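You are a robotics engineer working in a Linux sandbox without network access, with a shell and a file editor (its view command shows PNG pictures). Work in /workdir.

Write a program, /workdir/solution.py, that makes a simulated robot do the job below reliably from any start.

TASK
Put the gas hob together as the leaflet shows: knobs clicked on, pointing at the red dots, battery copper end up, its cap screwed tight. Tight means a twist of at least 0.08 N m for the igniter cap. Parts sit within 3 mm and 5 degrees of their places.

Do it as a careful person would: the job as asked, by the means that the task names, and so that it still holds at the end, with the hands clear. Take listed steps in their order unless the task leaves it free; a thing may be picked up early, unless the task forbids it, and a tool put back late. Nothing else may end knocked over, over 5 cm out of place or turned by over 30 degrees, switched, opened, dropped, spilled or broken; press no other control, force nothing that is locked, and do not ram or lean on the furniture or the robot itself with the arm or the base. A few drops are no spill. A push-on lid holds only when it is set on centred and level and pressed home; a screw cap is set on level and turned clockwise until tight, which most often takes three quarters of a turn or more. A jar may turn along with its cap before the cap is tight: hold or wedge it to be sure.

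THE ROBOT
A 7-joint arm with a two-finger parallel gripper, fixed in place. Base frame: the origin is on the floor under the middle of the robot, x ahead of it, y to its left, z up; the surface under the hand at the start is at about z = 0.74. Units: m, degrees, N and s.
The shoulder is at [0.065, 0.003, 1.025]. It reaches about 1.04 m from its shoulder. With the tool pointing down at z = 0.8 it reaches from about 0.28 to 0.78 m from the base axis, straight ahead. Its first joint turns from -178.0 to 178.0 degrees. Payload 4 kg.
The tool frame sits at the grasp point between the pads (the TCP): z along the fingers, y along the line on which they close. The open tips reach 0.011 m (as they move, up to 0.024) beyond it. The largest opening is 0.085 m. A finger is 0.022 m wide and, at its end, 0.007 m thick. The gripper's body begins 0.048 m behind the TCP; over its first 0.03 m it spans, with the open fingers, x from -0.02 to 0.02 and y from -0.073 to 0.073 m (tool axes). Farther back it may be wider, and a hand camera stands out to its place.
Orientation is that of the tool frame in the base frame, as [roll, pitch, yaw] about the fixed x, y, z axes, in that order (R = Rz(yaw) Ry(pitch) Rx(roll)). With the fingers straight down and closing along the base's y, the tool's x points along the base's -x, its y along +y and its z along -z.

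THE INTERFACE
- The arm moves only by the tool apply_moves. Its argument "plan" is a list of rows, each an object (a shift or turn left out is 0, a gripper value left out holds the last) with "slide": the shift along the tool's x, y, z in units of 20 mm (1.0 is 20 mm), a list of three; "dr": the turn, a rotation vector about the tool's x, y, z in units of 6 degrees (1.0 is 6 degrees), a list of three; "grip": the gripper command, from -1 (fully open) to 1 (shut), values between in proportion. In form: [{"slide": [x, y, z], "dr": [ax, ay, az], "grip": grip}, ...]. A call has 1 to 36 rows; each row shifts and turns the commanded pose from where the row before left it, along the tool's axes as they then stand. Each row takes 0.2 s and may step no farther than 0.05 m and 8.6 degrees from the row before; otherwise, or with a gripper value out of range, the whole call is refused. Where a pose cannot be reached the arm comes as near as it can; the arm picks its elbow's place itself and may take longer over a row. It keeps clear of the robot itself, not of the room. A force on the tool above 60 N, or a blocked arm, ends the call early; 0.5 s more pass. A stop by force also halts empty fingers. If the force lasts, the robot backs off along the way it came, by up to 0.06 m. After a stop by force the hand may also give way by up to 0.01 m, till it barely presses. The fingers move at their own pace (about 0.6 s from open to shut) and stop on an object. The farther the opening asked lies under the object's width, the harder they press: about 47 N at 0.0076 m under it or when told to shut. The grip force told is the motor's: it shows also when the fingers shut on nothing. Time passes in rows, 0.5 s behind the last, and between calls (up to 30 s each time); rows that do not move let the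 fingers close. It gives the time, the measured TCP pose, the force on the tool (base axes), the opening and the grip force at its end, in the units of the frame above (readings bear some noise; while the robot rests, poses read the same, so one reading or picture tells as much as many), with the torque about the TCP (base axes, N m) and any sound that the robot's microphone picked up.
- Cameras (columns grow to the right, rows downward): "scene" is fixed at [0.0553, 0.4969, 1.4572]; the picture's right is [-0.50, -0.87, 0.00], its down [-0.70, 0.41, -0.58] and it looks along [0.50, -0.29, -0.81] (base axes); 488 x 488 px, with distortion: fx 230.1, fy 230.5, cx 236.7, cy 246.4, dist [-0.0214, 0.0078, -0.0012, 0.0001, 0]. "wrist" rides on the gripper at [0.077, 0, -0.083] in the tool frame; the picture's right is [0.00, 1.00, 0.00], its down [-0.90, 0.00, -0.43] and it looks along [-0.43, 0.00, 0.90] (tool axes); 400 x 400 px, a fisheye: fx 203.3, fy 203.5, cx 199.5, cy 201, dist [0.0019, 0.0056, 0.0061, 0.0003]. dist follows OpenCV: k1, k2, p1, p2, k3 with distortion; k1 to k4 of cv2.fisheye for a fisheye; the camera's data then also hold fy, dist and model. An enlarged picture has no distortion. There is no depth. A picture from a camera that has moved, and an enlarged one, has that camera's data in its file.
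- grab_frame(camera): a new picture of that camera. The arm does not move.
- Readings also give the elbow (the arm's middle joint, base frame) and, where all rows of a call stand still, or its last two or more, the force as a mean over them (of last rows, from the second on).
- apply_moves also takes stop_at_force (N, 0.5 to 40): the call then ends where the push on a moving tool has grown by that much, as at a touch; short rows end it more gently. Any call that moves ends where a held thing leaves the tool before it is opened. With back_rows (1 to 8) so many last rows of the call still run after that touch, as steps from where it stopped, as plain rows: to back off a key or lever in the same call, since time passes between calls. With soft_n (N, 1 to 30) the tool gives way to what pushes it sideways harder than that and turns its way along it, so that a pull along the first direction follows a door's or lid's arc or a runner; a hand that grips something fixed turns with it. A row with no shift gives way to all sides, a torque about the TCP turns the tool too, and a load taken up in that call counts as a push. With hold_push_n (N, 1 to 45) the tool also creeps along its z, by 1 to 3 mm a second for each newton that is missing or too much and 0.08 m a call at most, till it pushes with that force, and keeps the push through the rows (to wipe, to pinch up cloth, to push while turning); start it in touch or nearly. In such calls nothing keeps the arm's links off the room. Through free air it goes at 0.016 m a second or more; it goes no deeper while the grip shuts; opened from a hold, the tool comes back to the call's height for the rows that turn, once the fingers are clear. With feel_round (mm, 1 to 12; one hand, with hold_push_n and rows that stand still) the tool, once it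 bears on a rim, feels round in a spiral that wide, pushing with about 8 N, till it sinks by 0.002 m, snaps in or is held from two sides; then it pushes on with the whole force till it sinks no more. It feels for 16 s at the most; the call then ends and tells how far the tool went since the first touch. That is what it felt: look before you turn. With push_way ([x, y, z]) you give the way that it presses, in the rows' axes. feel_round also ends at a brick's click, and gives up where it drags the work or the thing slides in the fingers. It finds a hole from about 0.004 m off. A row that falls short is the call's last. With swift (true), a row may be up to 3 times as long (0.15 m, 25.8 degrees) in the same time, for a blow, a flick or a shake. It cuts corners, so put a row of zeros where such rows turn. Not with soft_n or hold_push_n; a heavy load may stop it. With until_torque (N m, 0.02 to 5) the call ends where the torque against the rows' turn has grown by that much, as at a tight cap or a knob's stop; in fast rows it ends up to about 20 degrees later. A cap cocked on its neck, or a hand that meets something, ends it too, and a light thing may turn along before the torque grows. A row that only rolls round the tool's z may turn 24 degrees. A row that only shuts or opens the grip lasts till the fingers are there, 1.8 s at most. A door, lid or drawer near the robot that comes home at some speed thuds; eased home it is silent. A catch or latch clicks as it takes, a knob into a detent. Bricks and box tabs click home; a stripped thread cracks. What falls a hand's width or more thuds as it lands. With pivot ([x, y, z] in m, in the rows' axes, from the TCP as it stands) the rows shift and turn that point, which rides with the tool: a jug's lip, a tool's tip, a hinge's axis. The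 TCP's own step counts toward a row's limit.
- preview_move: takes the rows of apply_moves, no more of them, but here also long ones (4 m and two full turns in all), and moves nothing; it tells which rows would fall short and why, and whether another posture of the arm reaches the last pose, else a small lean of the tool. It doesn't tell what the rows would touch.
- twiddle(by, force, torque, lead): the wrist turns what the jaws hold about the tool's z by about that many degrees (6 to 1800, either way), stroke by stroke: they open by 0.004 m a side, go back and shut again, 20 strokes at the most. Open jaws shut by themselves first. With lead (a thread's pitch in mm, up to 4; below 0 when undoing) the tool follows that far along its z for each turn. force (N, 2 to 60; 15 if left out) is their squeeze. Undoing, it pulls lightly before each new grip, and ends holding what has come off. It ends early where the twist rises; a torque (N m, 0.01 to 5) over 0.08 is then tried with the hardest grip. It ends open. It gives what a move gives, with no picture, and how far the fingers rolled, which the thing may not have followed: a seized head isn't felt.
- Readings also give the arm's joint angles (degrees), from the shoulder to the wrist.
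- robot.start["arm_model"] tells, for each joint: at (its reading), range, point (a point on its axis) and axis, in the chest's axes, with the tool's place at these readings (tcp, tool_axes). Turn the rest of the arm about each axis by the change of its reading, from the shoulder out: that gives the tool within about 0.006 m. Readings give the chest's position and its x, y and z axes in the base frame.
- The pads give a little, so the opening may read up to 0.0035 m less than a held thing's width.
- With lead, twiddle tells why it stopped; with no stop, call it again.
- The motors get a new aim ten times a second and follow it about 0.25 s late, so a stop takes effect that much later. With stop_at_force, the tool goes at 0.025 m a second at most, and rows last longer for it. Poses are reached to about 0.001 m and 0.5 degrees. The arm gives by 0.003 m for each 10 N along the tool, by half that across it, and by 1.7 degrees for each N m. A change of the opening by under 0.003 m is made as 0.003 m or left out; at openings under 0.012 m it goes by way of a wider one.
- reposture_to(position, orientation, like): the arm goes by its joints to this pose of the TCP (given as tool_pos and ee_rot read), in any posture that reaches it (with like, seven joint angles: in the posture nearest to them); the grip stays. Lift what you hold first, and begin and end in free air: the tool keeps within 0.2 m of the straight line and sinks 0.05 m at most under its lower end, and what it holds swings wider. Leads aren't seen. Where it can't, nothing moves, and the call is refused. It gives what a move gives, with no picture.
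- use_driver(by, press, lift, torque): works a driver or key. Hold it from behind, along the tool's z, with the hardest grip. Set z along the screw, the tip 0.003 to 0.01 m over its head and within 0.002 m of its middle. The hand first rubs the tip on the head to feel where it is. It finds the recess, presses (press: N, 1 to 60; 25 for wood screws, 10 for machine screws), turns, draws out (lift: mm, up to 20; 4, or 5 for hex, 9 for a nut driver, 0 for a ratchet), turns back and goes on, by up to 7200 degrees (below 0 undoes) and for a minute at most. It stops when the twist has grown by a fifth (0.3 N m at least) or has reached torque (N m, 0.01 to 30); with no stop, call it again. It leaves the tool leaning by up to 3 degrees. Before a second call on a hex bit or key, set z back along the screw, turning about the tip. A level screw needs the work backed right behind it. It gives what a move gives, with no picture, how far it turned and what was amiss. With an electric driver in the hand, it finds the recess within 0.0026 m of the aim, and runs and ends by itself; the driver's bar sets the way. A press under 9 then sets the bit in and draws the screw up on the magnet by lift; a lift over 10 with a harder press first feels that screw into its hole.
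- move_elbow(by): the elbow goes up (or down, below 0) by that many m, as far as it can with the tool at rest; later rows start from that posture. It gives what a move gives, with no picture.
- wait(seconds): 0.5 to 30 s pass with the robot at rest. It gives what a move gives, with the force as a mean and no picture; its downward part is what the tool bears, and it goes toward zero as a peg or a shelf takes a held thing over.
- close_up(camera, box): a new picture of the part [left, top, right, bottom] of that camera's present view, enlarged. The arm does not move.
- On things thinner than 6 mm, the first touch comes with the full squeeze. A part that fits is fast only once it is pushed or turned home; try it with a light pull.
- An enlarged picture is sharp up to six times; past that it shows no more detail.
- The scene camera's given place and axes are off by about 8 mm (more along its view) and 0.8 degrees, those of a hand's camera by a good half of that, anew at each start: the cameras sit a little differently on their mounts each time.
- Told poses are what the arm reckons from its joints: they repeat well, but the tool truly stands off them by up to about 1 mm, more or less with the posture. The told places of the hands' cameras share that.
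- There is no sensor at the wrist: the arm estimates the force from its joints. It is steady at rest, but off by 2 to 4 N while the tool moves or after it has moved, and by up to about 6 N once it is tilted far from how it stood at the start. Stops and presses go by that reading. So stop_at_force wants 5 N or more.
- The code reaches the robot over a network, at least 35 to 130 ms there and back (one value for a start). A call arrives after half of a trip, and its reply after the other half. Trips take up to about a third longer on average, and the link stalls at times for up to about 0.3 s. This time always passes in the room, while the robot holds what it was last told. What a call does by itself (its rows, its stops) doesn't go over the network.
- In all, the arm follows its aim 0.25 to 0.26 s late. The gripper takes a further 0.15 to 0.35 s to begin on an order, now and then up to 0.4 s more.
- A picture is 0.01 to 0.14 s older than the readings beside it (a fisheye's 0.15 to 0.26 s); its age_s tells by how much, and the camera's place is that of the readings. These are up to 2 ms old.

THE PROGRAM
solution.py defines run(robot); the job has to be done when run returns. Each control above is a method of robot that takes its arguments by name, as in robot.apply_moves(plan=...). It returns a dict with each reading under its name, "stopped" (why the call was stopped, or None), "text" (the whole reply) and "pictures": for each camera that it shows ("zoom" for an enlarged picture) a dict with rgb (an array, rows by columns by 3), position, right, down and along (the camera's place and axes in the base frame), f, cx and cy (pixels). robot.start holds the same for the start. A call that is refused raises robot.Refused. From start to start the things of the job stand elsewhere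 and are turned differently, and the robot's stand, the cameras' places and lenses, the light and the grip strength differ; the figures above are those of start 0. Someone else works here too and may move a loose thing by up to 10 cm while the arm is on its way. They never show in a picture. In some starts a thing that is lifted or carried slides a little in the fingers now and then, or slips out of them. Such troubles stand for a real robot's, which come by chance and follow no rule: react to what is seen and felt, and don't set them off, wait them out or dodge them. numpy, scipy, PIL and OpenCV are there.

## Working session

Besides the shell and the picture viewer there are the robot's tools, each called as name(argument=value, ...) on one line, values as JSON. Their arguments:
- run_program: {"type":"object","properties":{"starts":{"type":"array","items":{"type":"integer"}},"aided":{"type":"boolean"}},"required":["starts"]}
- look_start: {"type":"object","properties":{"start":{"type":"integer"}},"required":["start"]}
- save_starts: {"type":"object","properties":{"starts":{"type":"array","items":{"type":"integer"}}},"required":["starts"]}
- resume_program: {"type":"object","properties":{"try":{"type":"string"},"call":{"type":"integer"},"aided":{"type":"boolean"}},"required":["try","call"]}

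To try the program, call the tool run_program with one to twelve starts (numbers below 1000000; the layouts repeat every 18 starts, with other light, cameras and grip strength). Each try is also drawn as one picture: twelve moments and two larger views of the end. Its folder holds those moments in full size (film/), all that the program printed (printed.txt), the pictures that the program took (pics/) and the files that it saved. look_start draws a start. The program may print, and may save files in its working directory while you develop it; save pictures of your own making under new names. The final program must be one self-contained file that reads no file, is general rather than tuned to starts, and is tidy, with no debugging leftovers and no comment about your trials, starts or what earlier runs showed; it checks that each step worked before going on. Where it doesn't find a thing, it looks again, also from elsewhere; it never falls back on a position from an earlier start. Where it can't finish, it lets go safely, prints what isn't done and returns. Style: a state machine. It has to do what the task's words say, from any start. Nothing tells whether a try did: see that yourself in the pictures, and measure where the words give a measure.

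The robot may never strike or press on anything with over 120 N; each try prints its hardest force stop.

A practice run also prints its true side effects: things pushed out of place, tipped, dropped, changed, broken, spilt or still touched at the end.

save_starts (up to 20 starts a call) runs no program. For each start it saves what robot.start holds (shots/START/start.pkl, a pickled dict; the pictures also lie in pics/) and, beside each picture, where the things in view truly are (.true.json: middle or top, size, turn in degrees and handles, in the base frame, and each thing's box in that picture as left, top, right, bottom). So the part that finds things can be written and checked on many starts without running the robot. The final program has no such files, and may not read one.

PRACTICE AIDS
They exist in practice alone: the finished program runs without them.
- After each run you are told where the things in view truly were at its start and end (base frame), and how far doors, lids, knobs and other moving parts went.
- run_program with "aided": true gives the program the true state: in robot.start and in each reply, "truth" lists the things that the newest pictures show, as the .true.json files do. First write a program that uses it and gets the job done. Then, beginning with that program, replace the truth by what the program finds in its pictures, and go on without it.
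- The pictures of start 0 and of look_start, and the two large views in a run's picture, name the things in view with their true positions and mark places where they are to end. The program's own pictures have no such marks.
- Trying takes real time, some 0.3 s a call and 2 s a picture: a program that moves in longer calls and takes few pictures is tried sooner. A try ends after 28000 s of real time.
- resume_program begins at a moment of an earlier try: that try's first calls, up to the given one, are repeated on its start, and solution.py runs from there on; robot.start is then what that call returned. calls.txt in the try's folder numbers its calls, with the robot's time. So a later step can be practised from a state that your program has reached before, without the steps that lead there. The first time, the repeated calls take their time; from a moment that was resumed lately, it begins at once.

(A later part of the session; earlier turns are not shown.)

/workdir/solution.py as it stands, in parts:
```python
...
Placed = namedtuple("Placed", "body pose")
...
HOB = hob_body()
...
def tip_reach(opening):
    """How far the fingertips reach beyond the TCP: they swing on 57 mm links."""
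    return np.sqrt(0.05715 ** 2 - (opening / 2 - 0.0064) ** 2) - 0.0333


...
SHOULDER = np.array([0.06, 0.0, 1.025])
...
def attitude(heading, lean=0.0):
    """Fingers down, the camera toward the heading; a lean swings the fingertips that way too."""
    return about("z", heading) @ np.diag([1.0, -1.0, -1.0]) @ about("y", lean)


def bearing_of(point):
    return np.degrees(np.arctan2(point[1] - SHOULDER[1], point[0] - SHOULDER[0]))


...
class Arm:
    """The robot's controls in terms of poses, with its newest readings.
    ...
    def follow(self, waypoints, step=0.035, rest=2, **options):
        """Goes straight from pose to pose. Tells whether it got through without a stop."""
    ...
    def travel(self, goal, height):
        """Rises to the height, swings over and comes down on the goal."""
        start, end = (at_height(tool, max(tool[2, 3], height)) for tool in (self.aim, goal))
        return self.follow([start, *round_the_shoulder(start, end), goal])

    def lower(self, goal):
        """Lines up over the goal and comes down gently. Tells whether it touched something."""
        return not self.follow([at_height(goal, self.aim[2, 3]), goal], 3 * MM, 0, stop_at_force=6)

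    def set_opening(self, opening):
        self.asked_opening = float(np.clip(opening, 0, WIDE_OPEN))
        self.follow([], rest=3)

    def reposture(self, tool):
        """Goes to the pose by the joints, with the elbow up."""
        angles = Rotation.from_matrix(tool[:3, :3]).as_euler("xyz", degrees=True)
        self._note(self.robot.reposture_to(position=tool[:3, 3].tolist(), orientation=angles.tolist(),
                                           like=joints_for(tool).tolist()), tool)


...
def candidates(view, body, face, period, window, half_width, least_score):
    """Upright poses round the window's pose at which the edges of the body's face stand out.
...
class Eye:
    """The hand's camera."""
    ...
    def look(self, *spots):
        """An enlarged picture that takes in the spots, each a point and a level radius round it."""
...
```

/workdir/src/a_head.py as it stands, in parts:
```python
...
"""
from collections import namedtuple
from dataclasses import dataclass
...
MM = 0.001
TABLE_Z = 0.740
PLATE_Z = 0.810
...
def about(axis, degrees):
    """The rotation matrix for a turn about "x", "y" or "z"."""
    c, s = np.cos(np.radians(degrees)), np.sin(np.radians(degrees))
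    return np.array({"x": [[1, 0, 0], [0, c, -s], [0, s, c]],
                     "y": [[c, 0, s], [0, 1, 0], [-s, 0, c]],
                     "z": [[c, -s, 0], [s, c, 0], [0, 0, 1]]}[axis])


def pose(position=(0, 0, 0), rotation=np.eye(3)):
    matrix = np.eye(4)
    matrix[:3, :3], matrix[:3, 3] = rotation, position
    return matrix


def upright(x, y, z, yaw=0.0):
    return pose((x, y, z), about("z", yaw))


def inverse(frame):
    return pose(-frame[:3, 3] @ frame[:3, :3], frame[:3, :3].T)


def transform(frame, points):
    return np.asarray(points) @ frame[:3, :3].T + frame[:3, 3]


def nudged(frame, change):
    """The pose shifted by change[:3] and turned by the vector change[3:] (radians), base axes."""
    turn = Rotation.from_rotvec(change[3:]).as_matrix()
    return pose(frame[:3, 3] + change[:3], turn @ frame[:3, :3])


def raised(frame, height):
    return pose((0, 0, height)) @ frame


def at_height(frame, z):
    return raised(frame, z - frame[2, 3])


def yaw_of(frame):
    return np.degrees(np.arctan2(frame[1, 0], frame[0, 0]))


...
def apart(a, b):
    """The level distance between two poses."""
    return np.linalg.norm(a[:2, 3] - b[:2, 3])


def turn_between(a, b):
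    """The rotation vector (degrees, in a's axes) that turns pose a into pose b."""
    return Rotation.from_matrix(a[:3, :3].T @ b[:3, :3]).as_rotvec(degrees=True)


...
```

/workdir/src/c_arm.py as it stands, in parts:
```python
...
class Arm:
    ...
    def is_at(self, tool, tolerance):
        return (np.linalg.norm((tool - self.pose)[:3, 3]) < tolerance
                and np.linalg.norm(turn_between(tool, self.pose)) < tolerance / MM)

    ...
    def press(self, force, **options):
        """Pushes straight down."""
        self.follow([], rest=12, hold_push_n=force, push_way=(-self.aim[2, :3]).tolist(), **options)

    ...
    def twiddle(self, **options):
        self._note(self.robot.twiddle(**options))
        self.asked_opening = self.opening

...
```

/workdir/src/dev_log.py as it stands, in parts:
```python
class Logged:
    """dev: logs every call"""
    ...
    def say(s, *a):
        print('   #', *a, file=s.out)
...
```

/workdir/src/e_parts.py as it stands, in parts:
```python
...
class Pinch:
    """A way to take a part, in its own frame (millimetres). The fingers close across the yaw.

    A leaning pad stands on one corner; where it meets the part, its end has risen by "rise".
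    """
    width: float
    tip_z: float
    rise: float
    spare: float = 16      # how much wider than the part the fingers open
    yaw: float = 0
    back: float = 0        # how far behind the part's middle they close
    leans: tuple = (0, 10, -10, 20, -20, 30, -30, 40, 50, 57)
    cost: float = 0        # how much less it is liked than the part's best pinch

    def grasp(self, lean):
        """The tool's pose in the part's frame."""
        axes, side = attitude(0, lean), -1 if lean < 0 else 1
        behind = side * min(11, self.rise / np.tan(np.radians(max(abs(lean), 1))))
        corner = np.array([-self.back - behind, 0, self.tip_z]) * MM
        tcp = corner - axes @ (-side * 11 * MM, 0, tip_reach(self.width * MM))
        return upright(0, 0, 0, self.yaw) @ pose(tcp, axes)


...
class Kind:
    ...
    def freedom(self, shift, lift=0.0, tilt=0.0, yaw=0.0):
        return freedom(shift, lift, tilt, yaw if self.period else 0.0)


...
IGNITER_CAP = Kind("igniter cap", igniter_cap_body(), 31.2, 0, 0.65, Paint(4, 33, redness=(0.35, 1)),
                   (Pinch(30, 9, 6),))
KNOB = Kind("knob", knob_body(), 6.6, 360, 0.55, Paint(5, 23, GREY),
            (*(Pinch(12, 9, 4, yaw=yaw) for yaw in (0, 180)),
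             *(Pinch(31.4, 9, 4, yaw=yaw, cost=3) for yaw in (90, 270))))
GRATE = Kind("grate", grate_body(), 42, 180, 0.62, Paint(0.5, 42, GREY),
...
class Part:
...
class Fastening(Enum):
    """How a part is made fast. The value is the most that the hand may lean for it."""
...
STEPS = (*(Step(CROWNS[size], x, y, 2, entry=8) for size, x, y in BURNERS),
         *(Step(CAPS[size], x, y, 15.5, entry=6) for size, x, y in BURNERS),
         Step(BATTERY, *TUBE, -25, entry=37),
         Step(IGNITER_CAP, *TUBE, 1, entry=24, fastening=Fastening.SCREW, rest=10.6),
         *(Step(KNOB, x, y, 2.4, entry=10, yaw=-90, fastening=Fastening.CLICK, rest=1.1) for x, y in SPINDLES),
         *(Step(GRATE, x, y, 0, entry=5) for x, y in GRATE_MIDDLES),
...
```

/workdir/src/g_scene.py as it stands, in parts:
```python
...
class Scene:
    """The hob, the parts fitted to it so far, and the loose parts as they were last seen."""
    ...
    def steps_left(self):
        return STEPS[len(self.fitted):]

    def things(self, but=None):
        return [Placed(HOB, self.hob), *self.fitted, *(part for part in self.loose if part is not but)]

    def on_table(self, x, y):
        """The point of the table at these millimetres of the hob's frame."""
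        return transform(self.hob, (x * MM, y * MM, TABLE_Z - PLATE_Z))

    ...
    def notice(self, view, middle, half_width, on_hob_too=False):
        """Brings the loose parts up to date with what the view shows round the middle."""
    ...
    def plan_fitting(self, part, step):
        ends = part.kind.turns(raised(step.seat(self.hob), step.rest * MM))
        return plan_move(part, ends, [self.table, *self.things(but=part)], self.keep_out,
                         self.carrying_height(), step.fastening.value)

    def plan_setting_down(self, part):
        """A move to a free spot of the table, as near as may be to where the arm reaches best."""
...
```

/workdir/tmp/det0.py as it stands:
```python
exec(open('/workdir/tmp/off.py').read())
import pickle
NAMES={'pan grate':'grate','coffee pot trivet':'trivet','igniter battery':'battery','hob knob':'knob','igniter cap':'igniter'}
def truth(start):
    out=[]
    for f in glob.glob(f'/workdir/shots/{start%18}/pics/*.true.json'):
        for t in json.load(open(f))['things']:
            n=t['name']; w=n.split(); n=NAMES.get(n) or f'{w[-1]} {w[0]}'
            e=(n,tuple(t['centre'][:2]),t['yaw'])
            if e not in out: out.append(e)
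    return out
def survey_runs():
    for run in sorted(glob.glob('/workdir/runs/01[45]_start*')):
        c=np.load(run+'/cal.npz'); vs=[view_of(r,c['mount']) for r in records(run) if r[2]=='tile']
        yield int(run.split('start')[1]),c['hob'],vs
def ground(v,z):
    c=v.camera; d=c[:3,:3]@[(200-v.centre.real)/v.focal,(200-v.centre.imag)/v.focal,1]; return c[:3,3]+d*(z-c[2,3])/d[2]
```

```bash
cd /workdir; python - <<'E'
s=open('/workdir/src/e_parts.py').read()
s=s.replace('(0, 10, -10, 20, -20, 30, -30, 40, 50, 57)','(0, 10, -10, 20, -20, 30, -30, 35, 40, 45, 50)')
s=s.replace('(Pinch(30, 9, 6),))','(Pinch(30, 9, 6), Pinch(30, 19, 3, cost=4)))')
s=s.replace('''            (*(Pinch(12, 9, 4, yaw=yaw) for yaw in (0, 180)),
             *(Pinch(31.4, 9, 4, yaw=yaw, cost=3) for yaw in (90, 270))))''','''            tuple(Pinch(width, tip_z, rise, yaw=yaw, cost=cost + more)
                  for width, yaw, cost in ((12, 0, 0), (12, 180, 0), (31.4, 90, 3), (31.4, 270, 3))
                  for tip_z, rise, more in ((9, 4, 0), (14, 2, 5))))''')
open('/workdir/src/e_parts.py','w').write(s)
E
OMP_NUM_THREADS=1 python tmp/plan0.py | grep -o "^[0-9]* [0-9]*\|[a-z]* [0-9.]* S[^|]*\|[a-z]* [0-9.]* NONE" | tr '\n' ' '
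cat > src/h_job.py <<'E'


# ---------------------------------------------------------------- the job

class State(Enum):
    """Each state but the last is carried out by the Assembly's method of the same name."""
    FIND_HOB, CALIBRATE, SURVEY, CHOOSE, PLAN, APPROACH, GRIP, CARRY = (auto() for _ in range(8))
    AIM, SEAT, CLICK, SCREW, LET_GO, CHECK, RECOVER, FINISH, DONE = (auto() for _ in range(9))


# How often a state may come up for one step before the job is given up.
PATIENCE = {State.FIND_HOB: 3, State.SURVEY: 4, State.CHOOSE: 24, State.GRIP: 10, State.RECOVER: 10}
SURVEY_TILES = [(x, side * y) for side in (1, -1)
                for x, y in ((-240, 120), (-150, 370), (-150, 600), (130, 600), (170, 390))]


def viewpoint(point, z=1.08, aside=0.0):
    """A tool pose from which the camera looks down on the point; "aside" turns the view round it."""
    radius, bearing = np.linalg.norm(point[:2] - SHOULDER[:2]), bearing_of(point)
    x, y, _ = SHOULDER + about("z", bearing) @ [np.clip(radius - 0.03, 0.33, 0.6), 0, 0]
    return pose((x, y, z), attitude(bearing + aside, np.interp(radius, [0.3, 0.8], [0, 22])))


class Assembly:
    def __init__(self, robot):
        self.robot = robot
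        self.arm = Arm(robot)
        self.eye = Eye(robot, self.arm)
        self.scene = None
        self.visits = Counter()
        self.part = self.move = self.goal = None
        self.fitting = self.holding = self.dropped = False

    @property
    def step(self):
        return self.scene.steps_left[0]

    def run(self):
        state = State.FIND_HOB
        while state is not State.DONE:
            self.visits[state] += 1
            if self.visits[state] > PATIENCE.get(state, np.inf):
                state = State.FINISH
            try:
                state = getattr(self, state.name.lower())()
            except self.robot.Refused:
                state = State.DONE if state is State.FINISH else State.RECOVER

    # ------------------------------------------------------------ looking round

    def look_down_on(self, point, radius, aside=0.0):
        tool = viewpoint(point, aside=aside)
        if not self.arm.travel(tool) or abs(self.arm.joints[2]) > 20:
            self.arm.reposture(tool)
        return self.eye.look((point, radius))

    def look_for_parts(self, point, radius, aside=0.0):
        view = self.look_down_on(point, radius, aside)
        self.scene.notice(view, point, 1.4 * radius, self.dropped)

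    def find_hob(self):
        for y in (0, 0.25, -0.25):
            middle = np.array([0.5, y, PLATE_Z])
            self.arm.reposture(viewpoint(middle))
            view = self.eye.look((middle, 0.3))
            for guess in candidates(view, HOB, 0.3 * MM, 360, pose(middle), 0.3, 0.3)[:6]:
                fit = align([view], Placed(HOB, guess), freedom(5, 8, 1, 2), reach=6 * MM)
                if fit.support > 0.6 and fit.shown > 0.6:
                    self.scene = Scene(upright(*fit.pose[:2, 3], PLATE_Z, yaw_of(fit.pose)))
                    return State.CALIBRATE
        return State.FIND_HOB

    def calibrate(self):
        """Measures the hob's place and the camera's mount together, from four sides."""
        hob, views = self.scene.hob, []
        for y, heading, z in ((0, 0, 0.99), (0.12, -80, 0.92), (0.045, 0, 0.9), (-0.15, 80, 0.92)):
            point = transform(hob, (0, y, 0))
            self.arm.travel(pose((*point[:2], z), attitude(bearing_of(point) + heading, 10)))
            views.append(self.eye.look((point, 0.2 if z > 0.95 else 0.15)))
        fit = align(views, Placed(HOB, hob), freedom(5, yaw=1), reach=10 * MM, mount_spread=freedom(6, 10, 1, 1))
        if fit.support < 0.65:
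            return State.FIND_HOB
        self.scene = Scene(fit.pose)
        self.eye.mount = self.eye.mount @ fit.mount_change
        return State.SURVEY

    def survey(self):
        """Looks over the whole table, each time from somewhere else."""
        turn = self.visits[State.SURVEY] - 1
        shift, aside = 60 * np.sin(2 * turn), 50 * np.sin(4 * turn)
        for x, y in SURVEY_TILES + [(0, y) for y in (-130, 130) if self.dropped]:
            self.look_for_parts(self.scene.on_table(x + shift, y + shift), 0.2, aside)
        return State.CHOOSE

    # ------------------------------------------------------------ taking a part

    def choose(self):
        """Takes a fresh look at the part for the next step and at its neighbours."""
        if not self.scene.steps_left:
            return State.FINISH
        seat = self.step.seat(self.scene.hob)

        def nearest_to(place):
            parts = [part for part in self.scene.loose if part.kind is self.step.kind]
            return min(parts, key=lambda part: apart(part.pose, place) - 0.3 * part.quality, default=None)

        known = nearest_to(seat)
        if known is None:
            return State.SURVEY
        self.look_for_parts(known.pose[:3, 3], 0.13 + 0.6 * known.body.span)
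        self.part = nearest_to(known.pose)
        return State.PLAN if self.part and apart(self.part.pose, known.pose) < 0.05 else State.CHOOSE

    def plan(self):
        self.move = self.scene.plan_fitting(self.part, self.step)
        self.fitting = self.move is not None
        self.move = self.move or self.scene.plan_setting_down(self.part)
        return State.APPROACH if self.move else State.CHOOSE

    def approach(self):
        """Brings the open hand over the part and measures the part's place from there."""
        move, kind = self.move, self.part.kind
        self.arm.asked_opening = (move.pinch.width + move.pinch.spare) * MM
        if not self.arm.travel(raised(move.start @ move.grasp, 0.062 - move.pinch.tip_z * MM / 2),
                               move.way[0][2, 3]):
            return State.RECOVER
        view = self.eye.look((move.start[:3, 3] + (0, 0, kind.body.height / 2), kind.body.span + 0.025))
        fit = align([view], Part(kind, move.start), kind.freedom(3, yaw=4), self.scene.things(but=self.part))
        if fit.support < kind.least_support:
            return State.CHOOSE
        self.part.pose = move.start = fit.pose
        return State.GRIP

    def grip(self):
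        tool = self.move.start @ self.move.grasp
        self.arm.lower(tool)
        if not self.arm.is_at(tool, 3 * MM):
            return State.RECOVER
        self.arm.set_opening(0)
        if not self.still_holds():
            return State.RECOVER
        self.scene.loose.remove(self.part)
        self.move.grasp = inverse(self.move.start) @ self.arm.pose
        self.holding = True
        self.visits[State.AIM] = self.visits[State.SEAT] = 0
        return State.CARRY

    def still_holds(self):
        return "left the tool" not in self.arm.stopped and abs(self.arm.opening / MM - self.move.pinch.width) < 4

    def carry(self):
        arrived = self.arm.follow(self.move.way[:1], step=0.02, rest=0) and self.arm.follow(self.move.way[1:])
        return State.AIM if arrived and self.still_holds() else State.RECOVER

    # ------------------------------------------------------------ fitting it

    def measure_held(self, view):
        """The fit of the held part, which may have slid down or swung between the pads."""
        kind, tool, best = self.part.kind, self.arm.pose, None
        held = tool @ inverse(self.move.grasp)
        closing = np.array([tool[0, 1], tool[1, 1], 0])
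        axes = about("z", np.degrees(np.arctan2(-closing[0], closing[1])))
        pivot = transform(tool, (0, 0, tip_reach(self.arm.opening) - 4 * MM))
        spread = np.r_[np.array([2, 1, 3]) * MM, np.radians([1.5, 3, 2 * bool(kind.period)])]
        for swing, slide in product((0, 6, -6, 14, -14, 24, -24), (0, 4, 8)):
            guess = pose(pivot) @ nudged(pose(), np.r_[0, 0, -slide * MM, np.radians(swing) * closing]) @ pose(-pivot)
            fit = align([view], Part(kind, guess @ held), spread, axes=axes)
            best = fit if best is None or fit.support > best.support + 0.02 else best
            if best.support > 0.8 and slide == 8:
                break
        return best

    def hob_as_seen(self, view, others):
        """The hob's pose by this one picture, which shares the picture's small errors."""
        return align([view], Placed(HOB, self.scene.hob), freedom(1.2, 0.7, yaw=0.2), others, 2.5 * MM).pose

    def aim(self):
        """Measures the part in the fingers and its seat in one picture, and lines the two up."""
        move, body = self.move, self.part.body
        held = self.arm.pose @ inverse(move.grasp)
        view = self.eye.look((transform(held, (0, 0, body.height / 2)), body.span + 0.02),
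                             (at_height(move.end, max(move.end[2, 3], PLATE_Z))[:3, 3], body.span + 0.035))
        fit = self.measure_held(view)
        if fit.support < self.part.kind.least_support - 0.1 or self.visits[State.AIM] > 8:
            return State.RECOVER
        move.grasp = inverse(fit.pose) @ self.arm.pose
        self.goal = move.end
        if self.fitting:
            hob = self.hob_as_seen(view, [Placed(body, fit.pose), *self.scene.fitted])
            self.goal = hob @ inverse(self.scene.hob) @ move.end
        hover = raised(self.goal, (self.step.entry - self.step.rest + 12) * MM * self.fitting + 0.02 * (not self.fitting))
        lined_up = self.arm.is_at(at_height(hover @ move.grasp, self.arm.pose[2, 3]), 3 * MM)
        if not self.arm.follow([at_height(hover, fit.pose[2, 3]) @ move.grasp, hover @ move.grasp], step=0.015):
            return State.RECOVER
        return State.SEAT if lined_up else State.AIM

    def height_left(self):
        """How far the held part still is over its resting place (millimetres)."""
        return ((self.arm.pose @ inverse(self.move.grasp))[2, 3] - self.goal[2, 3]) / MM

    def seat(self):
        """Lowers the part until it rests, and feels for the seat if it stops on the rim."""
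        self.arm.lower(raised(self.goal, -4 * MM) @ self.move.grasp)
        if not self.still_holds():
            return State.RECOVER
        if not self.fitting:
            return State.LET_GO
        if self.height_left() > 2.5:
            self.arm.press(10, feel_round=3)
        if self.height_left() > 2.5:
            self.arm.rise((self.step.entry - self.step.rest + 12 - self.height_left()) * MM)
            return State.AIM if self.still_holds() else State.RECOVER
        return {Fastening.CLICK: State.CLICK, Fastening.SCREW: State.SCREW}.get(self.step.fastening, State.LET_GO)

    def click(self):
        self.arm.heard = ""
        for force in (25, 38, 45):
            self.arm.press(force)
            if "snap" in self.arm.heard or "click" in self.arm.heard:
                break
        self.arm.press(2)
        return State.LET_GO

    def screw(self):
        for _ in range(5):
            self.arm.twiddle(by=540, force=20, torque=0.15, lead=2)
            if self.arm.stopped:
                break
        return State.LET_GO

    def let_go(self):
        self.part.pose = self.goal
        self.arm.set_opening((self.move.pinch.width + self.move.pinch.spare) * MM)
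        self.holding = False
        self.arm.rise(0.05)
        if self.fitting:
            return State.CHECK
        self.scene.loose.append(self.part)
        return State.CHOOSE

    def check(self):
        """Looks whether the part sits in its place."""
        kind = self.part.kind
        place = raised(self.move.end, -self.step.rest * MM)
        view = self.eye.look((at_height(place, PLATE_Z + 0.02)[:3, 3], kind.body.span + 0.035))
        hob = self.hob_as_seen(view, [Part(kind, place), *self.scene.fitted])
        seen_place = hob @ inverse(self.scene.hob) @ place
        fit = align([view], Part(kind, seen_place), kind.freedom(1.5, 2, 2, 3), self.scene.things())
        self.part.pose = place
        self.scene.fitted.append(self.part)
        self.visits.clear()
        return State.CHOOSE

    # ------------------------------------------------------------ ending

    def put_down(self):
        """Sets down whatever the fingers hold, where they are, and draws the open hand up."""
        if self.holding and self.still_holds():
            self.arm.lower(at_height(self.arm.aim, TABLE_Z + 0.02))
        if self.move:
            self.arm.set_opening((self.move.pinch.width + self.move.pinch.spare) * MM)
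        self.holding = False
        self.arm.rise(max(PLATE_Z + 0.1 - self.arm.aim[2, 3], 0))

    def recover(self):
        """After a mishap: frees the hand and looks for the part round the spot."""
        spot = at_height(self.arm.pose, TABLE_Z)[:3, 3]
        self.dropped |= self.holding
        self.put_down()
        if self.scene is None:
            return State.FIND_HOB
        self.look_for_parts(spot, 0.19)
        return State.CHOOSE

    def finish(self):
        self.put_down()
        self.arm.travel(viewpoint(np.array([0.45, 0, PLATE_Z])))
        left = self.scene.steps_left if self.scene else STEPS
        print("Not done: " + ", ".join(step.kind.name for step in left) if left else "The hob is put together.")
        return State.DONE


def run(robot):
    Assembly(robot).run()
E
sed -i 's/^from collections import namedtuple/from collections import Counter, namedtuple/' src/a_head.py
cat > src/dev_trace.py <<'E'


_align = align
def align(views, thing, spread, others=(), *a, **k):
    f = _align(views, thing, spread, others, *a, **k)
    import sys
    caller = sys._getframe(1).f_code.co_name
    if caller in ('approach', 'hob_as_seen', 'check', 'calibrate', 'find_hob'):
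        d = inverse(thing.pose) @ f.pose
        _LOG.say(caller, 'fit s%.2f v%.2f' % (f.support, f.shown), 'd', np.round((f.pose - thing.pose)[:3, 3] * 1000, 1).tolist(), 'r', np.round(turn_between(np.eye(4), d), 1).tolist())
    return f

def _wrap(name):
    inner = getattr(Assembly, name)
    def outer(self, *a, **k):
        import time
        t = time.process_time()
        if name.upper() in State.__members__: _LOG.tag = name
        r = inner(self, *a, **k)
        if name == 'measure_held':
            d = self.move.grasp @ inverse(self.arm.pose) @ r.pose
            _LOG.say('held s%.2f v%.2f' % (r.support, r.shown), 'd', np.round(d[:3, 3] * 1000, 1).tolist(), 'r', np.round(turn_between(np.eye(4), d), 1).tolist())
            return r
        x = ''
        if name == 'plan' and self.move:
            m = self.move; x = '==== %s at %s fitting %s pinch w%s yaw%s lean %d cost %.1f' % (self.part.kind.name, np.round(self.part.pose[:3, 3], 3).tolist(), self.fitting, m.pinch.width, m.pinch.yaw, round(np.degrees(np.arctan2(m.grasp[2, 0], -m.grasp[2, 2]))), m.cost)
        if name in ('seat', 'click', 'screw'): x = 'height left %.1f' % self.height_left()
        if name in ('survey', 'recover'): x = [(p.kind.name, *np.round(p.pose[:3, 3], 3).tolist(), round(float(p.quality), 2)) for p in self.scene.loose]
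        if name == 'calibrate': np.savez('cal.npz', hob=self.scene.hob, mount=self.eye.mount)
        _LOG.say(name, '->', r.name, '%.1fs' % (time.process_time() - t), x)
        return r
    setattr(Assembly, name, outer)
for _n in [s.name.lower() for s in State if s is not State.DONE] + ['measure_held']: _wrap(_n)

def run(robot):
    global _LOG
    _LOG = Logged(robot)
    Assembly(_LOG).run()
E
cat > build.sh <<'E'
#!/bin/sh
# usage: build.sh [final]
cd /workdir
if [ "$1" = final ]; then cat src/[a-z]_*.py > solution.py; else cat src/[a-z]_*.py src/dev_log.py src/dev_trace.py $1 > solution.py; fi
python -c "import ast;ast.parse(open('solution.py').read())" && wc -l solution.py
E
chmod +x build.sh; ./build.sh; python -c "
import solution as s; print(list(s.State))"
```

```text
0 5 igap 0.72 S10>0.54 L0 c1  knob 0.79 S20>0.55 L0 c4  knob 0.84 S30>0.55 L0 c4  1 4 7 5 igap 0.81 S20>0.55 L0 c1  3 5 knob 0.84 S40>0.55 L0 c3  5 5 igap 0.74 S10>0.53 L0 c1  knob 0.87 S35>0.55 L0 c4  6 5 igap 0.89 S35>0.56 L0 c1  8 5 igap 0.84 S30>0.53 L0 c1  9 4 12 5 igap 0.88 S35>0.57 L0 c1  14 5 igap 0.87 S30>0.54 L0 c1  knob 0.83 S30>0.55 L0 c4  17 4 igap 0.94 S45>0.56 L0 c1  1246 solution.py
[<State.FIND_HOB: 1>, <State.CALIBRATE: 2>, <State.SURVEY: 3>, <State.CHOOSE: 4>, <State.PLAN: 5>, <State.APPROACH: 6>, <State.GRIP: 7>, <State.CARRY: 8>, <State.AIM: 9>, <State.SEAT: 10>, <State.CLICK: 11>, <State.SCREW: 12>, <State.LET_GO: 13>, <State.CHECK: 14>, <State.RECOVER: 15>, <State.FINISH: 16>, <State.DONE: 17>]
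```

run_program(starts=[1])

```text
start 1: the program ran to its end; ended at 760 s after 311 calls; force stops 0; side effects: none; picture: runs/016_start1/film.png
truly, at the start (base frame, m): large burner crown middle [0.284, 0.404, 0.749], turned -46.0 degrees; large burner cap middle [0.418, -0.344, 0.747], turned -88.0 degrees; medium burner crown middle [0.259, 0.519, 0.749], turned -146.0 degrees; medium burner cap middle [0.459, -0.25, 0.747], turned -93.0 degrees; small burner crown middle [0.456, 0.466, 0.749], turned -155.0 degrees; small burner cap middle [0.326, -0.25, 0.747], turned -137.0 degrees; medium burner crown middle [0.43, 0.363, 0.749], turned -50.0 degrees; medium burner cap middle [0.32, -0.34, 0.747], turned 31.0 degrees; pan grate middle [0.698, 0.447, 0.761], turned -99.0 degrees; pan grate middle [0.705, -0.334, 0.761], turned -85.0 degrees; coffee pot trivet middle [0.32, -0.468, 0.746], turned 68.0 degrees; igniter battery middle [0.429, -0.448, 0.765], turned -2.0 degrees; hob knob middle [0.279, 0.599, 0.751], turned -20.0 degrees; hob knob middle [0.474, 0.605, 0.751], turned -103.0 degrees; hob knob middle [0.374, 0.694, 0.751], turned 6.0 degrees; hob knob middle [0.399, 0.585, 0.751], turned 32.0 degrees
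truly, at the end (base frame, m): large burner crown middle [0.427, 0.196, 0.821], turned -90.0 degrees; large burner cap middle [0.426, 0.196, 0.832], turned -13.0 degrees; medium burner crown middle [0.573, -0.004, 0.821], turned 139.0 degrees; medium burner cap middle [0.573, 0.195, 0.832], turned -3.0 degrees; small burner crown middle [0.426, -0.005, 0.821], turned 160.0 degrees; small burner cap middle [0.427, -0.005, 0.832], turned -62.0 degrees; medium burner crown middle [0.574, 0.196, 0.821], turned -95.0 degrees; medium burner cap middle [0.574, -0.005, 0.832], turned 91.0 degrees; pan grate middle [0.5, 0.195, 0.831], turned -90.0 degrees; pan grate middle [0.5, -0.005, 0.831], turned -90.0 degrees; coffee pot trivet middle [0.427, -0.005, 0.85], turned 90.0 degrees; hob knob middle [0.439, -0.154, 0.824], turned -91.0 degrees; hob knob middle [0.5, -0.155, 0.824], turned -90.0 degrees; hob knob middle [0.378, -0.154, 0.824], turned -90.0 degrees; hob knob middle [0.561, -0.155, 0.824], turned -90.0 degrees; igniter cap middle [0.622, -0.155, 0.828], turned -113.0 degrees
The hob is put together.
```

```bash
cd /workdir
grep "#" runs/016_start1/log.txt | cut -c5-170 | grep -v "^ [a-z_]* -> [A-Z_]* [0-9.]*s $" | head -150
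```

```text
 find_hob fit s0.87 v1.00 d [0.2, -1.6, 2.5] r [0.1, 0.4, 0.1]
 calibrate fit s0.86 v0.95 d [-1.2, -0.3, 0.0] r [0.0, 0.0, -0.1]
 survey -> CHOOSE 24.6s [('igniter cap', 0.575, -0.5, 0.74, 0.94), ('battery', 0.429, -0.448, 0.74, 0.93), ('trivet', 0.32, -0.468, 0.74, 0.92), ('knob', 0.399, 0.585
 plan -> APPROACH 0.2s ==== large crown at [0.284, 0.404, 0.74] fitting True pinch w60 yaw0 lean 0 cost 1.9
 approach fit s0.99 v1.00 d [-0.3, -0.4, 0.0] r [0.0, 0.0, 0.0]
 held s0.99 v0.97 d [0.3, -0.1, 0.1] r [0.2, -0.1, -0.0]
 hob_as_seen fit s0.99 v0.10 d [-0.3, -0.0, -0.1] r [0.0, 0.0, 0.0]
 seat -> LET_GO 0.0s height left 0.2
 hob_as_seen fit s0.92 v0.15 d [-0.2, -0.2, 0.1] r [0.0, 0.0, 0.0]
 check fit s0.96 v1.00 d [-0.1, 0.5, -0.0] r [0.0, -0.0, -0.0]
 plan -> APPROACH 0.2s ==== medium crown at [0.43, 0.363, 0.74] fitting True pinch w52 yaw0 lean 0 cost 1.9
 approach fit s0.99 v1.00 d [-0.3, 0.0, 0.0] r [0.0, 0.0, 0.0]
 held s0.99 v0.97 d [0.3, 0.3, 0.1] r [-0.0, -0.1, 0.0]
 hob_as_seen fit s0.99 v0.09 d [-0.2, -0.0, -0.1] r [0.0, 0.0, -0.0]
 seat -> LET_GO 0.0s height left 0.3
 hob_as_seen fit s0.99 v0.11 d [-0.4, -0.0, -0.2] r [0.0, 0.0, -0.0]
 check fit s0.96 v1.00 d [0.7, 0.6, 0.0] r [0.0, -0.0, -0.0]
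 plan -> APPROACH 0.2s ==== medium crown at [0.259, 0.519, 0.74] fitting True pinch w52 yaw0 lean 0 cost 1.9
 approach fit s0.99 v1.00 d [0.4, 0.1, 0.0] r [0.0, 0.0, 0.0]
 held s0.99 v0.97 d [-0.1, -0.5, 0.1] r [-0.1, -0.0, 0.0]
 hob_as_seen fit s1.00 v0.08 d [-0.0, -0.1, 0.1] r [0.0, 0.0, -0.0]
 seat -> LET_GO 0.0s height left 0.0
 hob_as_seen fit s0.99 v0.10 d [-0.1, -0.1, 0.0] r [0.0, 0.0, -0.0]
 check fit s0.98 v1.00 d [-0.2, 0.4, -0.0] r [0.1, -0.0, -0.0]
 plan -> APPROACH 0.2s ==== small crown at [0.456, 0.467, 0.74] fitting True pinch w42 yaw0 lean 0 cost 1.9
 approach fit s1.00 v1.00 d [0.0, -0.5, 0.0] r [0.0, 0.0, 0.0]
 held s0.98 v0.95 d [0.4, 0.1, 0.0] r [0.2, -0.2, -0.0]
 hob_as_seen fit s0.99 v0.07 d [-0.2, -0.4, -0.0] r [0.0, 0.0, 0.0]
 seat -> LET_GO 0.0s height left 0.2
 hob_as_seen fit s1.00 v0.09 d [-0.2, -0.0, -0.0] r [0.0, 0.0, -0.0]
 check fit s0.97 v1.00 d [-0.3, -0.5, 0.1] r [-0.1, 0.1, -0.0]
 plan -> APPROACH 0.6s ==== large cap at [0.418, -0.344, 0.74] fitting True pinch w62 yaw0 lean 0 cost 2.7
 approach fit s0.96 v1.00 d [-0.6, -0.0, 0.0] r [0.0, 0.0, 0.0]
 held s0.90 v0.97 d [0.0, 0.3, -0.8] r [-0.1, 0.1, 0.0]
 hob_as_seen fit s0.91 v0.12 d [-0.2, 0.0, -0.1] r [0.0, 0.0, 0.0]
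 seat -> LET_GO 0.0s height left -0.8
 hob_as_seen fit s0.96 v0.10 d [-0.2, 0.1, 0.2] r [0.0, 0.0, 0.0]
 check fit s0.86 v1.00 d [-0.5, 0.3, -1.2] r [-0.1, -0.3, 0.0]
 plan -> APPROACH 0.6s ==== medium cap at [0.458, -0.25, 0.74] fitting True pinch w54 yaw0 lean 0 cost 3.0
 approach fit s0.91 v1.00 d [0.1, 0.2, 0.0] r [0.0, 0.0, 0.0]
 held s0.95 v0.95 d [-0.3, -0.5, -0.6] r [-0.1, -0.1, 0.0]
 hob_as_seen fit s0.96 v0.09 d [-0.4, 0.0, -0.3] r [0.0, 0.0, 0.0]
 seat -> LET_GO 0.0s height left -0.5
 hob_as_seen fit s0.98 v0.11 d [-0.4, 0.1, -0.3] r [0.0, 0.0, -0.0]
 check fit s0.84 v1.00 d [0.4, -0.4, -1.3] r [0.0, -0.5, 0.0]
 plan -> APPROACH 0.5s ==== medium cap at [0.32, -0.34, 0.74] fitting True pinch w54 yaw0 lean 0 cost 2.7
 approach fit s0.92 v1.00 d [-0.5, 0.2, 0.0] r [0.0, 0.0, 0.0]
 held s0.95 v0.95 d [0.1, -0.2, -0.4] r [0.0, 0.0, -0.0]
 hob_as_seen fit s1.00 v0.09 d [-0.3, 0.1, -0.3] r [0.0, 0.0, 0.0]
 seat -> LET_GO 0.0s height left -0.9
 hob_as_seen fit s1.00 v0.10 d [-0.3, 0.3, 0.0] r [0.0, 0.0, 0.0]
 check fit s0.83 v1.00 d [0.7, -0.2, -1.3] r [0.1, -0.5, -0.0]
 plan -> APPROACH 0.4s ==== small cap at [0.326, -0.25, 0.74] fitting True pinch w44 yaw0 lean 0 cost 2.9
 approach fit s0.87 v1.00 d [-0.1, -0.0, 0.0] r [0.0, 0.0, 0.0]
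 held s0.95 v0.94 d [-0.2, -0.3, -0.4] r [-0.0, -0.2, 0.0]
 hob_as_seen fit s0.99 v0.07 d [-0.5, -0.1, 0.1] r [0.0, 0.0, -0.0]
 seat -> LET_GO 0.0s height left -1.1
 hob_as_seen fit s1.00 v0.09 d [-0.3, 0.3, -0.0] r [0.0, 0.0, -0.0]
 check fit s0.83 v1.00 d [-0.0, -0.4, -1.2] r [0.2, -1.0, 0.0]
 plan -> APPROACH 0.5s ==== battery at [0.429, -0.448, 0.74] fitting True pinch w14 yaw0 lean 0 cost 2.5
 approach fit s0.99 v1.00 d [-0.7, 0.4, 0.0] r [0.0, 0.0, 0.0]
 held s0.88 v0.85 d [0.0, 0.0, -0.1] r [1.3, -0.1, -0.0]
 hob_as_seen fit s0.80 v0.09 d [-0.4, 0.3, -0.0] r [0.0, 0.0, -0.2]
 seat -> LET_GO 0.0s height left -0.3
 hob_as_seen fit s0.96 v0.04 d [0.1, 0.4, 0.2] r [0.0, 0.0, -0.1]
 check fit s1.00 v0.54 d [-0.7, -0.7, -0.3] r [-0.4, 0.1, -0.0]
 plan -> APPROACH 0.1s ==== igniter cap at [0.575, -0.5, 0.74] fitting False pinch w30 yaw0 lean 10 cost 2.3
 approach fit s0.94 v1.00 d [-0.6, 0.7, 0.0] r [0.0, 0.0, 0.0]
 held s0.98 v0.91 d [0.4, -0.0, -0.1] r [0.1, -0.3, 0.0]
 seat -> LET_GO 0.0s height left 0.1
 plan -> APPROACH 0.2s ==== igniter cap at [0.47, -0.34, 0.74] fitting True pinch w30 yaw0 lean 0 cost 1.0
 approach fit s0.96 v1.00 d [-0.1, 0.5, 0.0] r [0.0, 0.0, 0.0]
 held s0.96 v0.93 d [0.5, 0.5, 0.2] r [0.0, -0.4, -0.0]
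 hob_as_seen fit s0.86 v0.04 d [0.0, 0.3, 0.9] r [0.0, 0.0, -0.1]
 seat -> SCREW 0.0s height left -4.5
 screw -> LET_GO 0.1s height left -10.5
 hob_as_seen fit s0.97 v0.03 d [-0.2, 1.0, 0.1] r [0.0, 0.0, -0.3]
 check fit s0.95 v1.00 d [0.7, -0.0, -0.9] r [0.2, -0.6, -0.0]
 plan -> APPROACH 0.1s ==== knob at [0.399, 0.585, 0.74] fitting True pinch w12 yaw0 lean 0 cost 3.8
 approach fit s0.97 v1.00 d [-0.3, -0.4, 0.0] r [0.0, 0.0, 0.7]
 held s0.98 v0.65 d [-0.3, -0.3, -0.8] r [0.1, -0.4, 0.0]
 hob_as_seen fit s1.00 v0.04 d [-0.6, 0.7, 0.3] r [0.0, 0.0, 0.0]
 seat -> CLICK 0.0s height left -1.4
 click -> LET_GO 0.0s height left -2.6
 hob_as_seen fit s1.00 v0.02 d [-0.4, 0.3, 1.1] r [0.0, 0.0, -0.0]
 check fit s0.95 v1.00 d [0.1, 0.1, -1.3] r [-0.1, -0.5, 0.1]
 plan -> APPROACH 0.1s ==== knob at [0.474, 0.604, 0.74] fitting True pinch w12 yaw180 lean 10 cost 6.9
 approach fit s0.97 v1.00 d [0.0, 0.2, 0.0] r [0.0, 0.0, -0.8]
 held s0.97 v0.72 d [0.9, -0.5, -0.4] r [-0.3, -1.2, -0.1]
 hob_as_seen fit s1.00 v0.03 d [-0.5, -0.2, -0.1] r [0.0, 0.0, 0.0]
 seat -> CLICK 0.0s height left -0.3
 click -> LET_GO 0.0s height left -1.9
 hob_as_seen fit s1.00 v0.02 d [-0.6, -0.0, 0.2] r [0.0, 0.0, 0.1]
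 check fit s0.96 v1.00 d [0.1, -0.1, -0.4] r [-0.6, -1.0, -0.7]
 plan -> APPROACH 0.2s ==== knob at [0.28, 0.598, 0.74] fitting True pinch w31.4 yaw90 lean 0 cost 3.3
 approach fit s0.93 v1.00 d [-0.1, 0.1, 0.0] r [0.0, 0.0, -0.9]
 held s0.89 v0.83 d [0.3, -0.3, -2.4] r [4.1, 0.2, 0.4]
 hob_as_seen fit s0.98 v0.03 d [-1.0, 0.2, 0.4] r [0.0, 0.0, 0.0]
 held s0.88 v0.85 d [0.0, 0.1, -0.6] r [1.6, 0.0, 0.1]
 hob_as_seen fit s0.85 v0.04 d [-1.0, 0.1, 0.2] r [0.0, 0.0, -0.0]
 seat -> CLICK 0.0s height left -1.8
 click -> LET_GO 0.0s height left -6.6
 hob_as_seen fit s0.83 v0.04 d [-0.6, 0.2, 0.4] r [0.0, 0.0, 0.0]
 check fit s0.82 v1.00 d [0.1, -0.1, -0.1] r [1.1, -0.0, 0.8]
 plan -> APPROACH 0.1s ==== knob at [0.374, 0.694, 0.74] fitting True pinch w31.4 yaw90 lean 20 cost 8.8
 approach fit s0.99 v1.00 d [0.0, -0.4, 0.0] r [0.0, 0.0, 0.8]
 held s1.00 v0.93 d [-0.4, -0.4, -0.4] r [-1.2, 0.1, 0.4]
 hob_as_seen fit s1.00 v0.02 d [-0.6, -0.3, -0.5] r [0.0, 0.0, -0.0]
 held s1.00 v0.95 d [-0.0, -0.1, -0.3] r [-0.2, -0.1, 0.2]
 hob_as_seen fit s0.00 v0.00 d [0.0, 0.0, 0.0] r [0.0, 0.0, 0.0]
 seat -> CLICK 0.0s height left -0.9
 click -> LET_GO 0.0s height left -2.5
 hob_as_seen fit s1.00 v0.01 d [0.1, -0.5, -0.3] r [0.0, 0.0, -0.1]
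 check fit s0.98 v1.00 d [-0.2, -0.0, -0.1] r [-0.7, -0.2, 0.0]
 plan -> APPROACH 0.1s ==== grate at [0.698, 0.447, 0.74] fitting True pinch w6 yaw0 lean 20 cost 5.4
 approach fit s0.78 v0.75 d [0.4, 0.5, 0.0] r [0.0, 0.0, 0.1]
 held s0.80 v0.67 d [-0.3, 0.1, -0.2] r [-0.1, 0.2, -0.2]
 hob_as_seen fit s0.71 v0.54 d [-0.5, 0.2, 0.1] r [0.0, 0.0, 0.0]
 seat -> LET_GO 0.0s height left -0.4
 hob_as_seen fit s0.76 v0.49 d [0.1, 0.3, 0.0] r [0.0, 0.0, 0.0]
 check fit s0.75 v0.72 d [-0.2, 0.2, -0.2] r [-0.1, 0.3, 0.1]
 plan -> APPROACH 0.1s ==== grate at [0.705, -0.334, 0.74] fitting True pinch w6 yaw0 lean 10 cost 2.6
 approach fit s0.75 v0.83 d [-0.1, -0.1, 0.0] r [0.0, 0.0, -0.1]
 held s0.70 v0.70 d [0.0, -0.1, -0.2] r [-0.0, 0.3, 0.1]
 hob_as_seen fit s0.62 v0.52 d [-0.0, 0.5, -0.0] r [0.0, 0.0, -0.0]
 seat -> LET_GO 0.0s height left -0.1
 hob_as_seen fit s0.66 v0.47 d [0.0, 0.7, 0.0] r [0.0, 0.0, -0.0]
 check fit s0.74 v0.79 d [0.5, -0.2, -0.3] r [0.0, 0.3, -0.2]
 plan -> APPROACH 0.3s ==== trivet at [0.32, -0.468, 0.74] fitting True pinch w56 yaw0 lean 0 cost 3.6
 approach fit s0.79 v1.00 d [-0.3, 0.0, 0.0] r [0.0, 0.0, -0.0]
 held s0.79 v0.79 d [0.1, 0.3, -0.3] r [0.1, -0.1, -0.1]
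 hob_as_seen fit s0.76 v0.13 d [-0.1, 0.2, 0.1] r [0.0, 0.0, -0.0]
 seat -> LET_GO 0.0s height left -1.0
 hob_as_seen fit s0.79 v0.09 d [-0.4, 0.4, -0.2] r [0.0, 0.0, 0.0]
 check fit s0.76 v0.96 d [-0.1, -0.4, -1.0] r [0.0, 0.1, 0.0]
```

View /workdir/runs/016_start1/film.png

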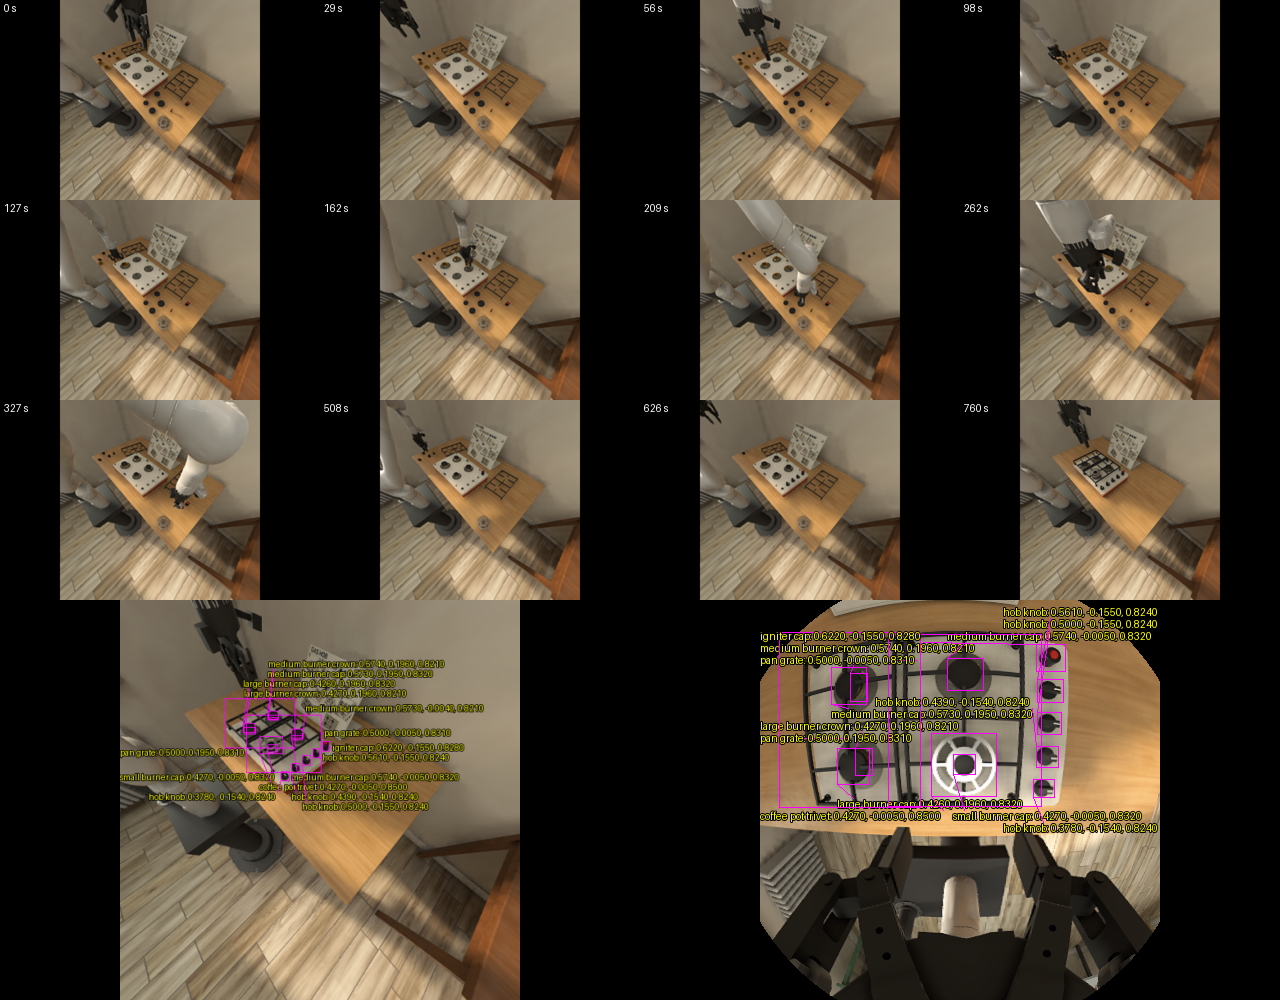

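```bash
cd /workdir; grep -n -B3 -A1 "twidd" runs/016_start1/log.txt | cut -c1-420; grep "hold_push" runs/016_start1/log.txt | cut -c1-330
```

```text
334-   # aim -> SEAT 0.1s 
335-185 apply plan=9 stop_at_force=6 t385.6 [621.6, -154.0, 849.9] [179.9, 0.6, -75.2] F [1.8, 1.5, 1.2] M [-0.53, 0.1, 0.25] w 29.6 g 42.0 q [-6, 48, 19, 72, -16, 63, -49]  
336-   # seat -> SCREW 0.0s height left -4.5
337:186 twidd by=540 force=20 torque=0.15 lead=2 t432.5 [621.5, -154.1, 846.7] [-179.7, 0.4, -75.2] F [1.5, 1.5, 0.0] M [-0.43, 0.03, 0.15] w 44.4 g 0.1 q [-7, 48, 17, 73, -15, 62, -49]  [('fingers rolled', '540.0'), ('strokes', '5')]
338:187 twidd by=540 force=20 torque=0.15 lead=2 t479.8 [621.6, -154.9, 843.7] [-179.3, 0.9, -75.1] F [1.1, 1.1, 0.5] M [-0.38, -0.04, 0.05] w 44.4 g 0.0 q [-8, 48, 16, 73, -15, 61, -49]  [('fingers rolled', '540.0'), ('strokes', '5')]
339:188 twidd by=540 force=20 torque=0.15 lead=2 t494.0 [621.5, -154.9, 843.9] [-179.0, 1.0, -70.6] F [1.2, 2.6, 0.2] M [-0.45, -0.01, 0.13] w 44.4 g 0.1 q [-9, 48, 15, 73, -14, 61, -45] the twist at the wrist rose to the torque asked for [('fingers rolled', '41.0'), ('strokes', '2')]
340-   # screw -> LET_GO 0.1s height left -10.5
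203 apply plan=12 hold_push_n=25 push_way=[0.007989813944442084, 0.0004634894824299353, 0.9999679735124672] t528.4 [561.3, -154.0, 846.6] [-179.8, 0.4, -90.0] F [-7.1, 4.0, 23.8] M [-0.32, 0.18, 0.21] w 12.4 g 41.2 q [-5, 42, 21, 87, -18, 55, -59]  
204 apply plan=12 hold_push_n=38 push_way=[0.007687252961586253, 0.0013716134534492526, 0.9999695119444575] t531.3 [560.7, -153.8, 845.7] [-179.6, 0.3, -90.1] F [-11.3, 6.2, 39.3] M [-0.45, 0.26, 0.16] w 12.4 g 41.7 q [-5, 41, 21, 87, -18, 54, -59]  [('heard', 'snap')]
205 apply plan=12 hold_push_n=2 push_way=[0.006950848325687991, 0.0030540374273590556, 0.9999711788661427] t534.3 [560.7, -153.8, 845.7] [-179.7, 0.4, -90.1] F [-0.3, 2.4, 3.0] M [-0.49, -0.19, 0.18] w 12.4 g 41.6 q [-5, 41, 21, 87, -18, 54, -58]  
220 apply plan=12 hold_push_n=25 push_way=[-0.1890954429898913, -0.0017138403954101294, 0.9819572170881764] t569.5 [499.9, -159.2, 847.0] [179.8, -10.7, 90.2] F [-3.5, 3.8, 24.4] M [-0.35, 0.13, 0.25] w 12.4 g 41.4 q [-44, 41, -29, 94, 11, 54, 104]  [('heard', 'snap')]
221 apply plan=12 hold_push_n=2 push_way=[-0.18806703480841946, -0.0022285599645408805, 0.9821536661535472] t572.4 [499.8, -159.3, 846.9] [179.6, -10.8, 90.4] F [3.7, 3.0, 1.6] M [-0.36, -0.04, 0.23] w 12.4 g 42.1 q [-45, 41, -30, 94, 11, 53, 105]  
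239 apply plan=12 hold_push_n=25 push_way=[0.09640044781447654, -0.005574755170428537, 0.9953270195096464] t609.8 [441.4, -154.6, 845.4] [179.7, 5.1, -0.2] F [-4.2, 2.5, 24.6] M [-0.33, -0.08, 0.3] w 32.0 g 42.1 q [-7, 33, 20, 105, -11, 49, 32]  
240 apply plan=12 hold_push_n=38 push_way=[0.09414928561316574, -0.005464318564013068, 0.9955430946177866] t612.8 [441.5, -154.5, 841.9] [179.8, 5.4, -0.2] F [-7.8, 2.3, 37.5] M [-0.15, 0.32, 0.3] w 32.0 g 41.8 q [-7, 33, 20, 105, -11, 49, 32]  [('heard', 'snap')]
241 apply plan=12 hold_push_n=2 push_way=[0.09410831331851433, -0.0034751597806845667, 0.995555899298901] t615.8 [441.6, -154.5, 841.9] [179.7, 5.7, -0.3] F [-1.4, 0.2, 3.2] M [-0.27, 0.07, 0.25] w 32.0 g 42.0 q [-7, 33, 20, 105, -11, 49, 32]  
258 apply plan=12 hold_push_n=10 push_way=[-0.368124552684678, -1.1384122811097797e-16, 0.9297764858882516] feel_round=3 t651.1 [367.2, -154.6, 848.3] [179.8, -21.9, -0.2] F [1.3, 1.1, 4.1] M [-0.12, 0.09, 0.17] w 32.0 g 42.6 q [-58, 19, -23, 140, -49, 7, 84] stopped in row 10: it sank and bears again, or is held from  [('the to
259 apply plan=12 hold_push_n=25 push_way=[-0.3729877825758089, -0.003238752932768064, 0.9278306012029468] t654.0 [367.1, -154.9, 847.8] [179.8, -22.3, 0.0] F [-0.2, 3.6, 23.6] M [-0.03, -0.03, 0.19] w 32.0 g 42.0 q [-60, 20, -26, 140, -50, 6, 86]  
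260 apply plan=12 hold_push_n=38 push_way=[-0.37493021825442097, -0.0032334602184026714, 0.9270473969407974] t657.1 [367.0, -154.5, 846.5] [179.4, -22.7, 0.2] F [-2.0, 3.9, 34.8] M [-0.09, -0.05, 0.25] w 32.0 g 41.9 q [-62, 21, -29, 140, -50, 4, 86]  [('heard', 'snap')]
261 apply plan=12 hold_push_n=2 push_way=[-0.37823229944903836, -0.0051576319826297495, 0.9256963468037588] t660.1 [367.4, -154.5, 846.7] [179.5, -21.9, 0.0] F [1.8, 1.6, 1.9] M [-0.44, 0.12, 0.18] w 32.0 g 41.6 q [-58, 20, -24, 140, -49, 6, 85]  
```

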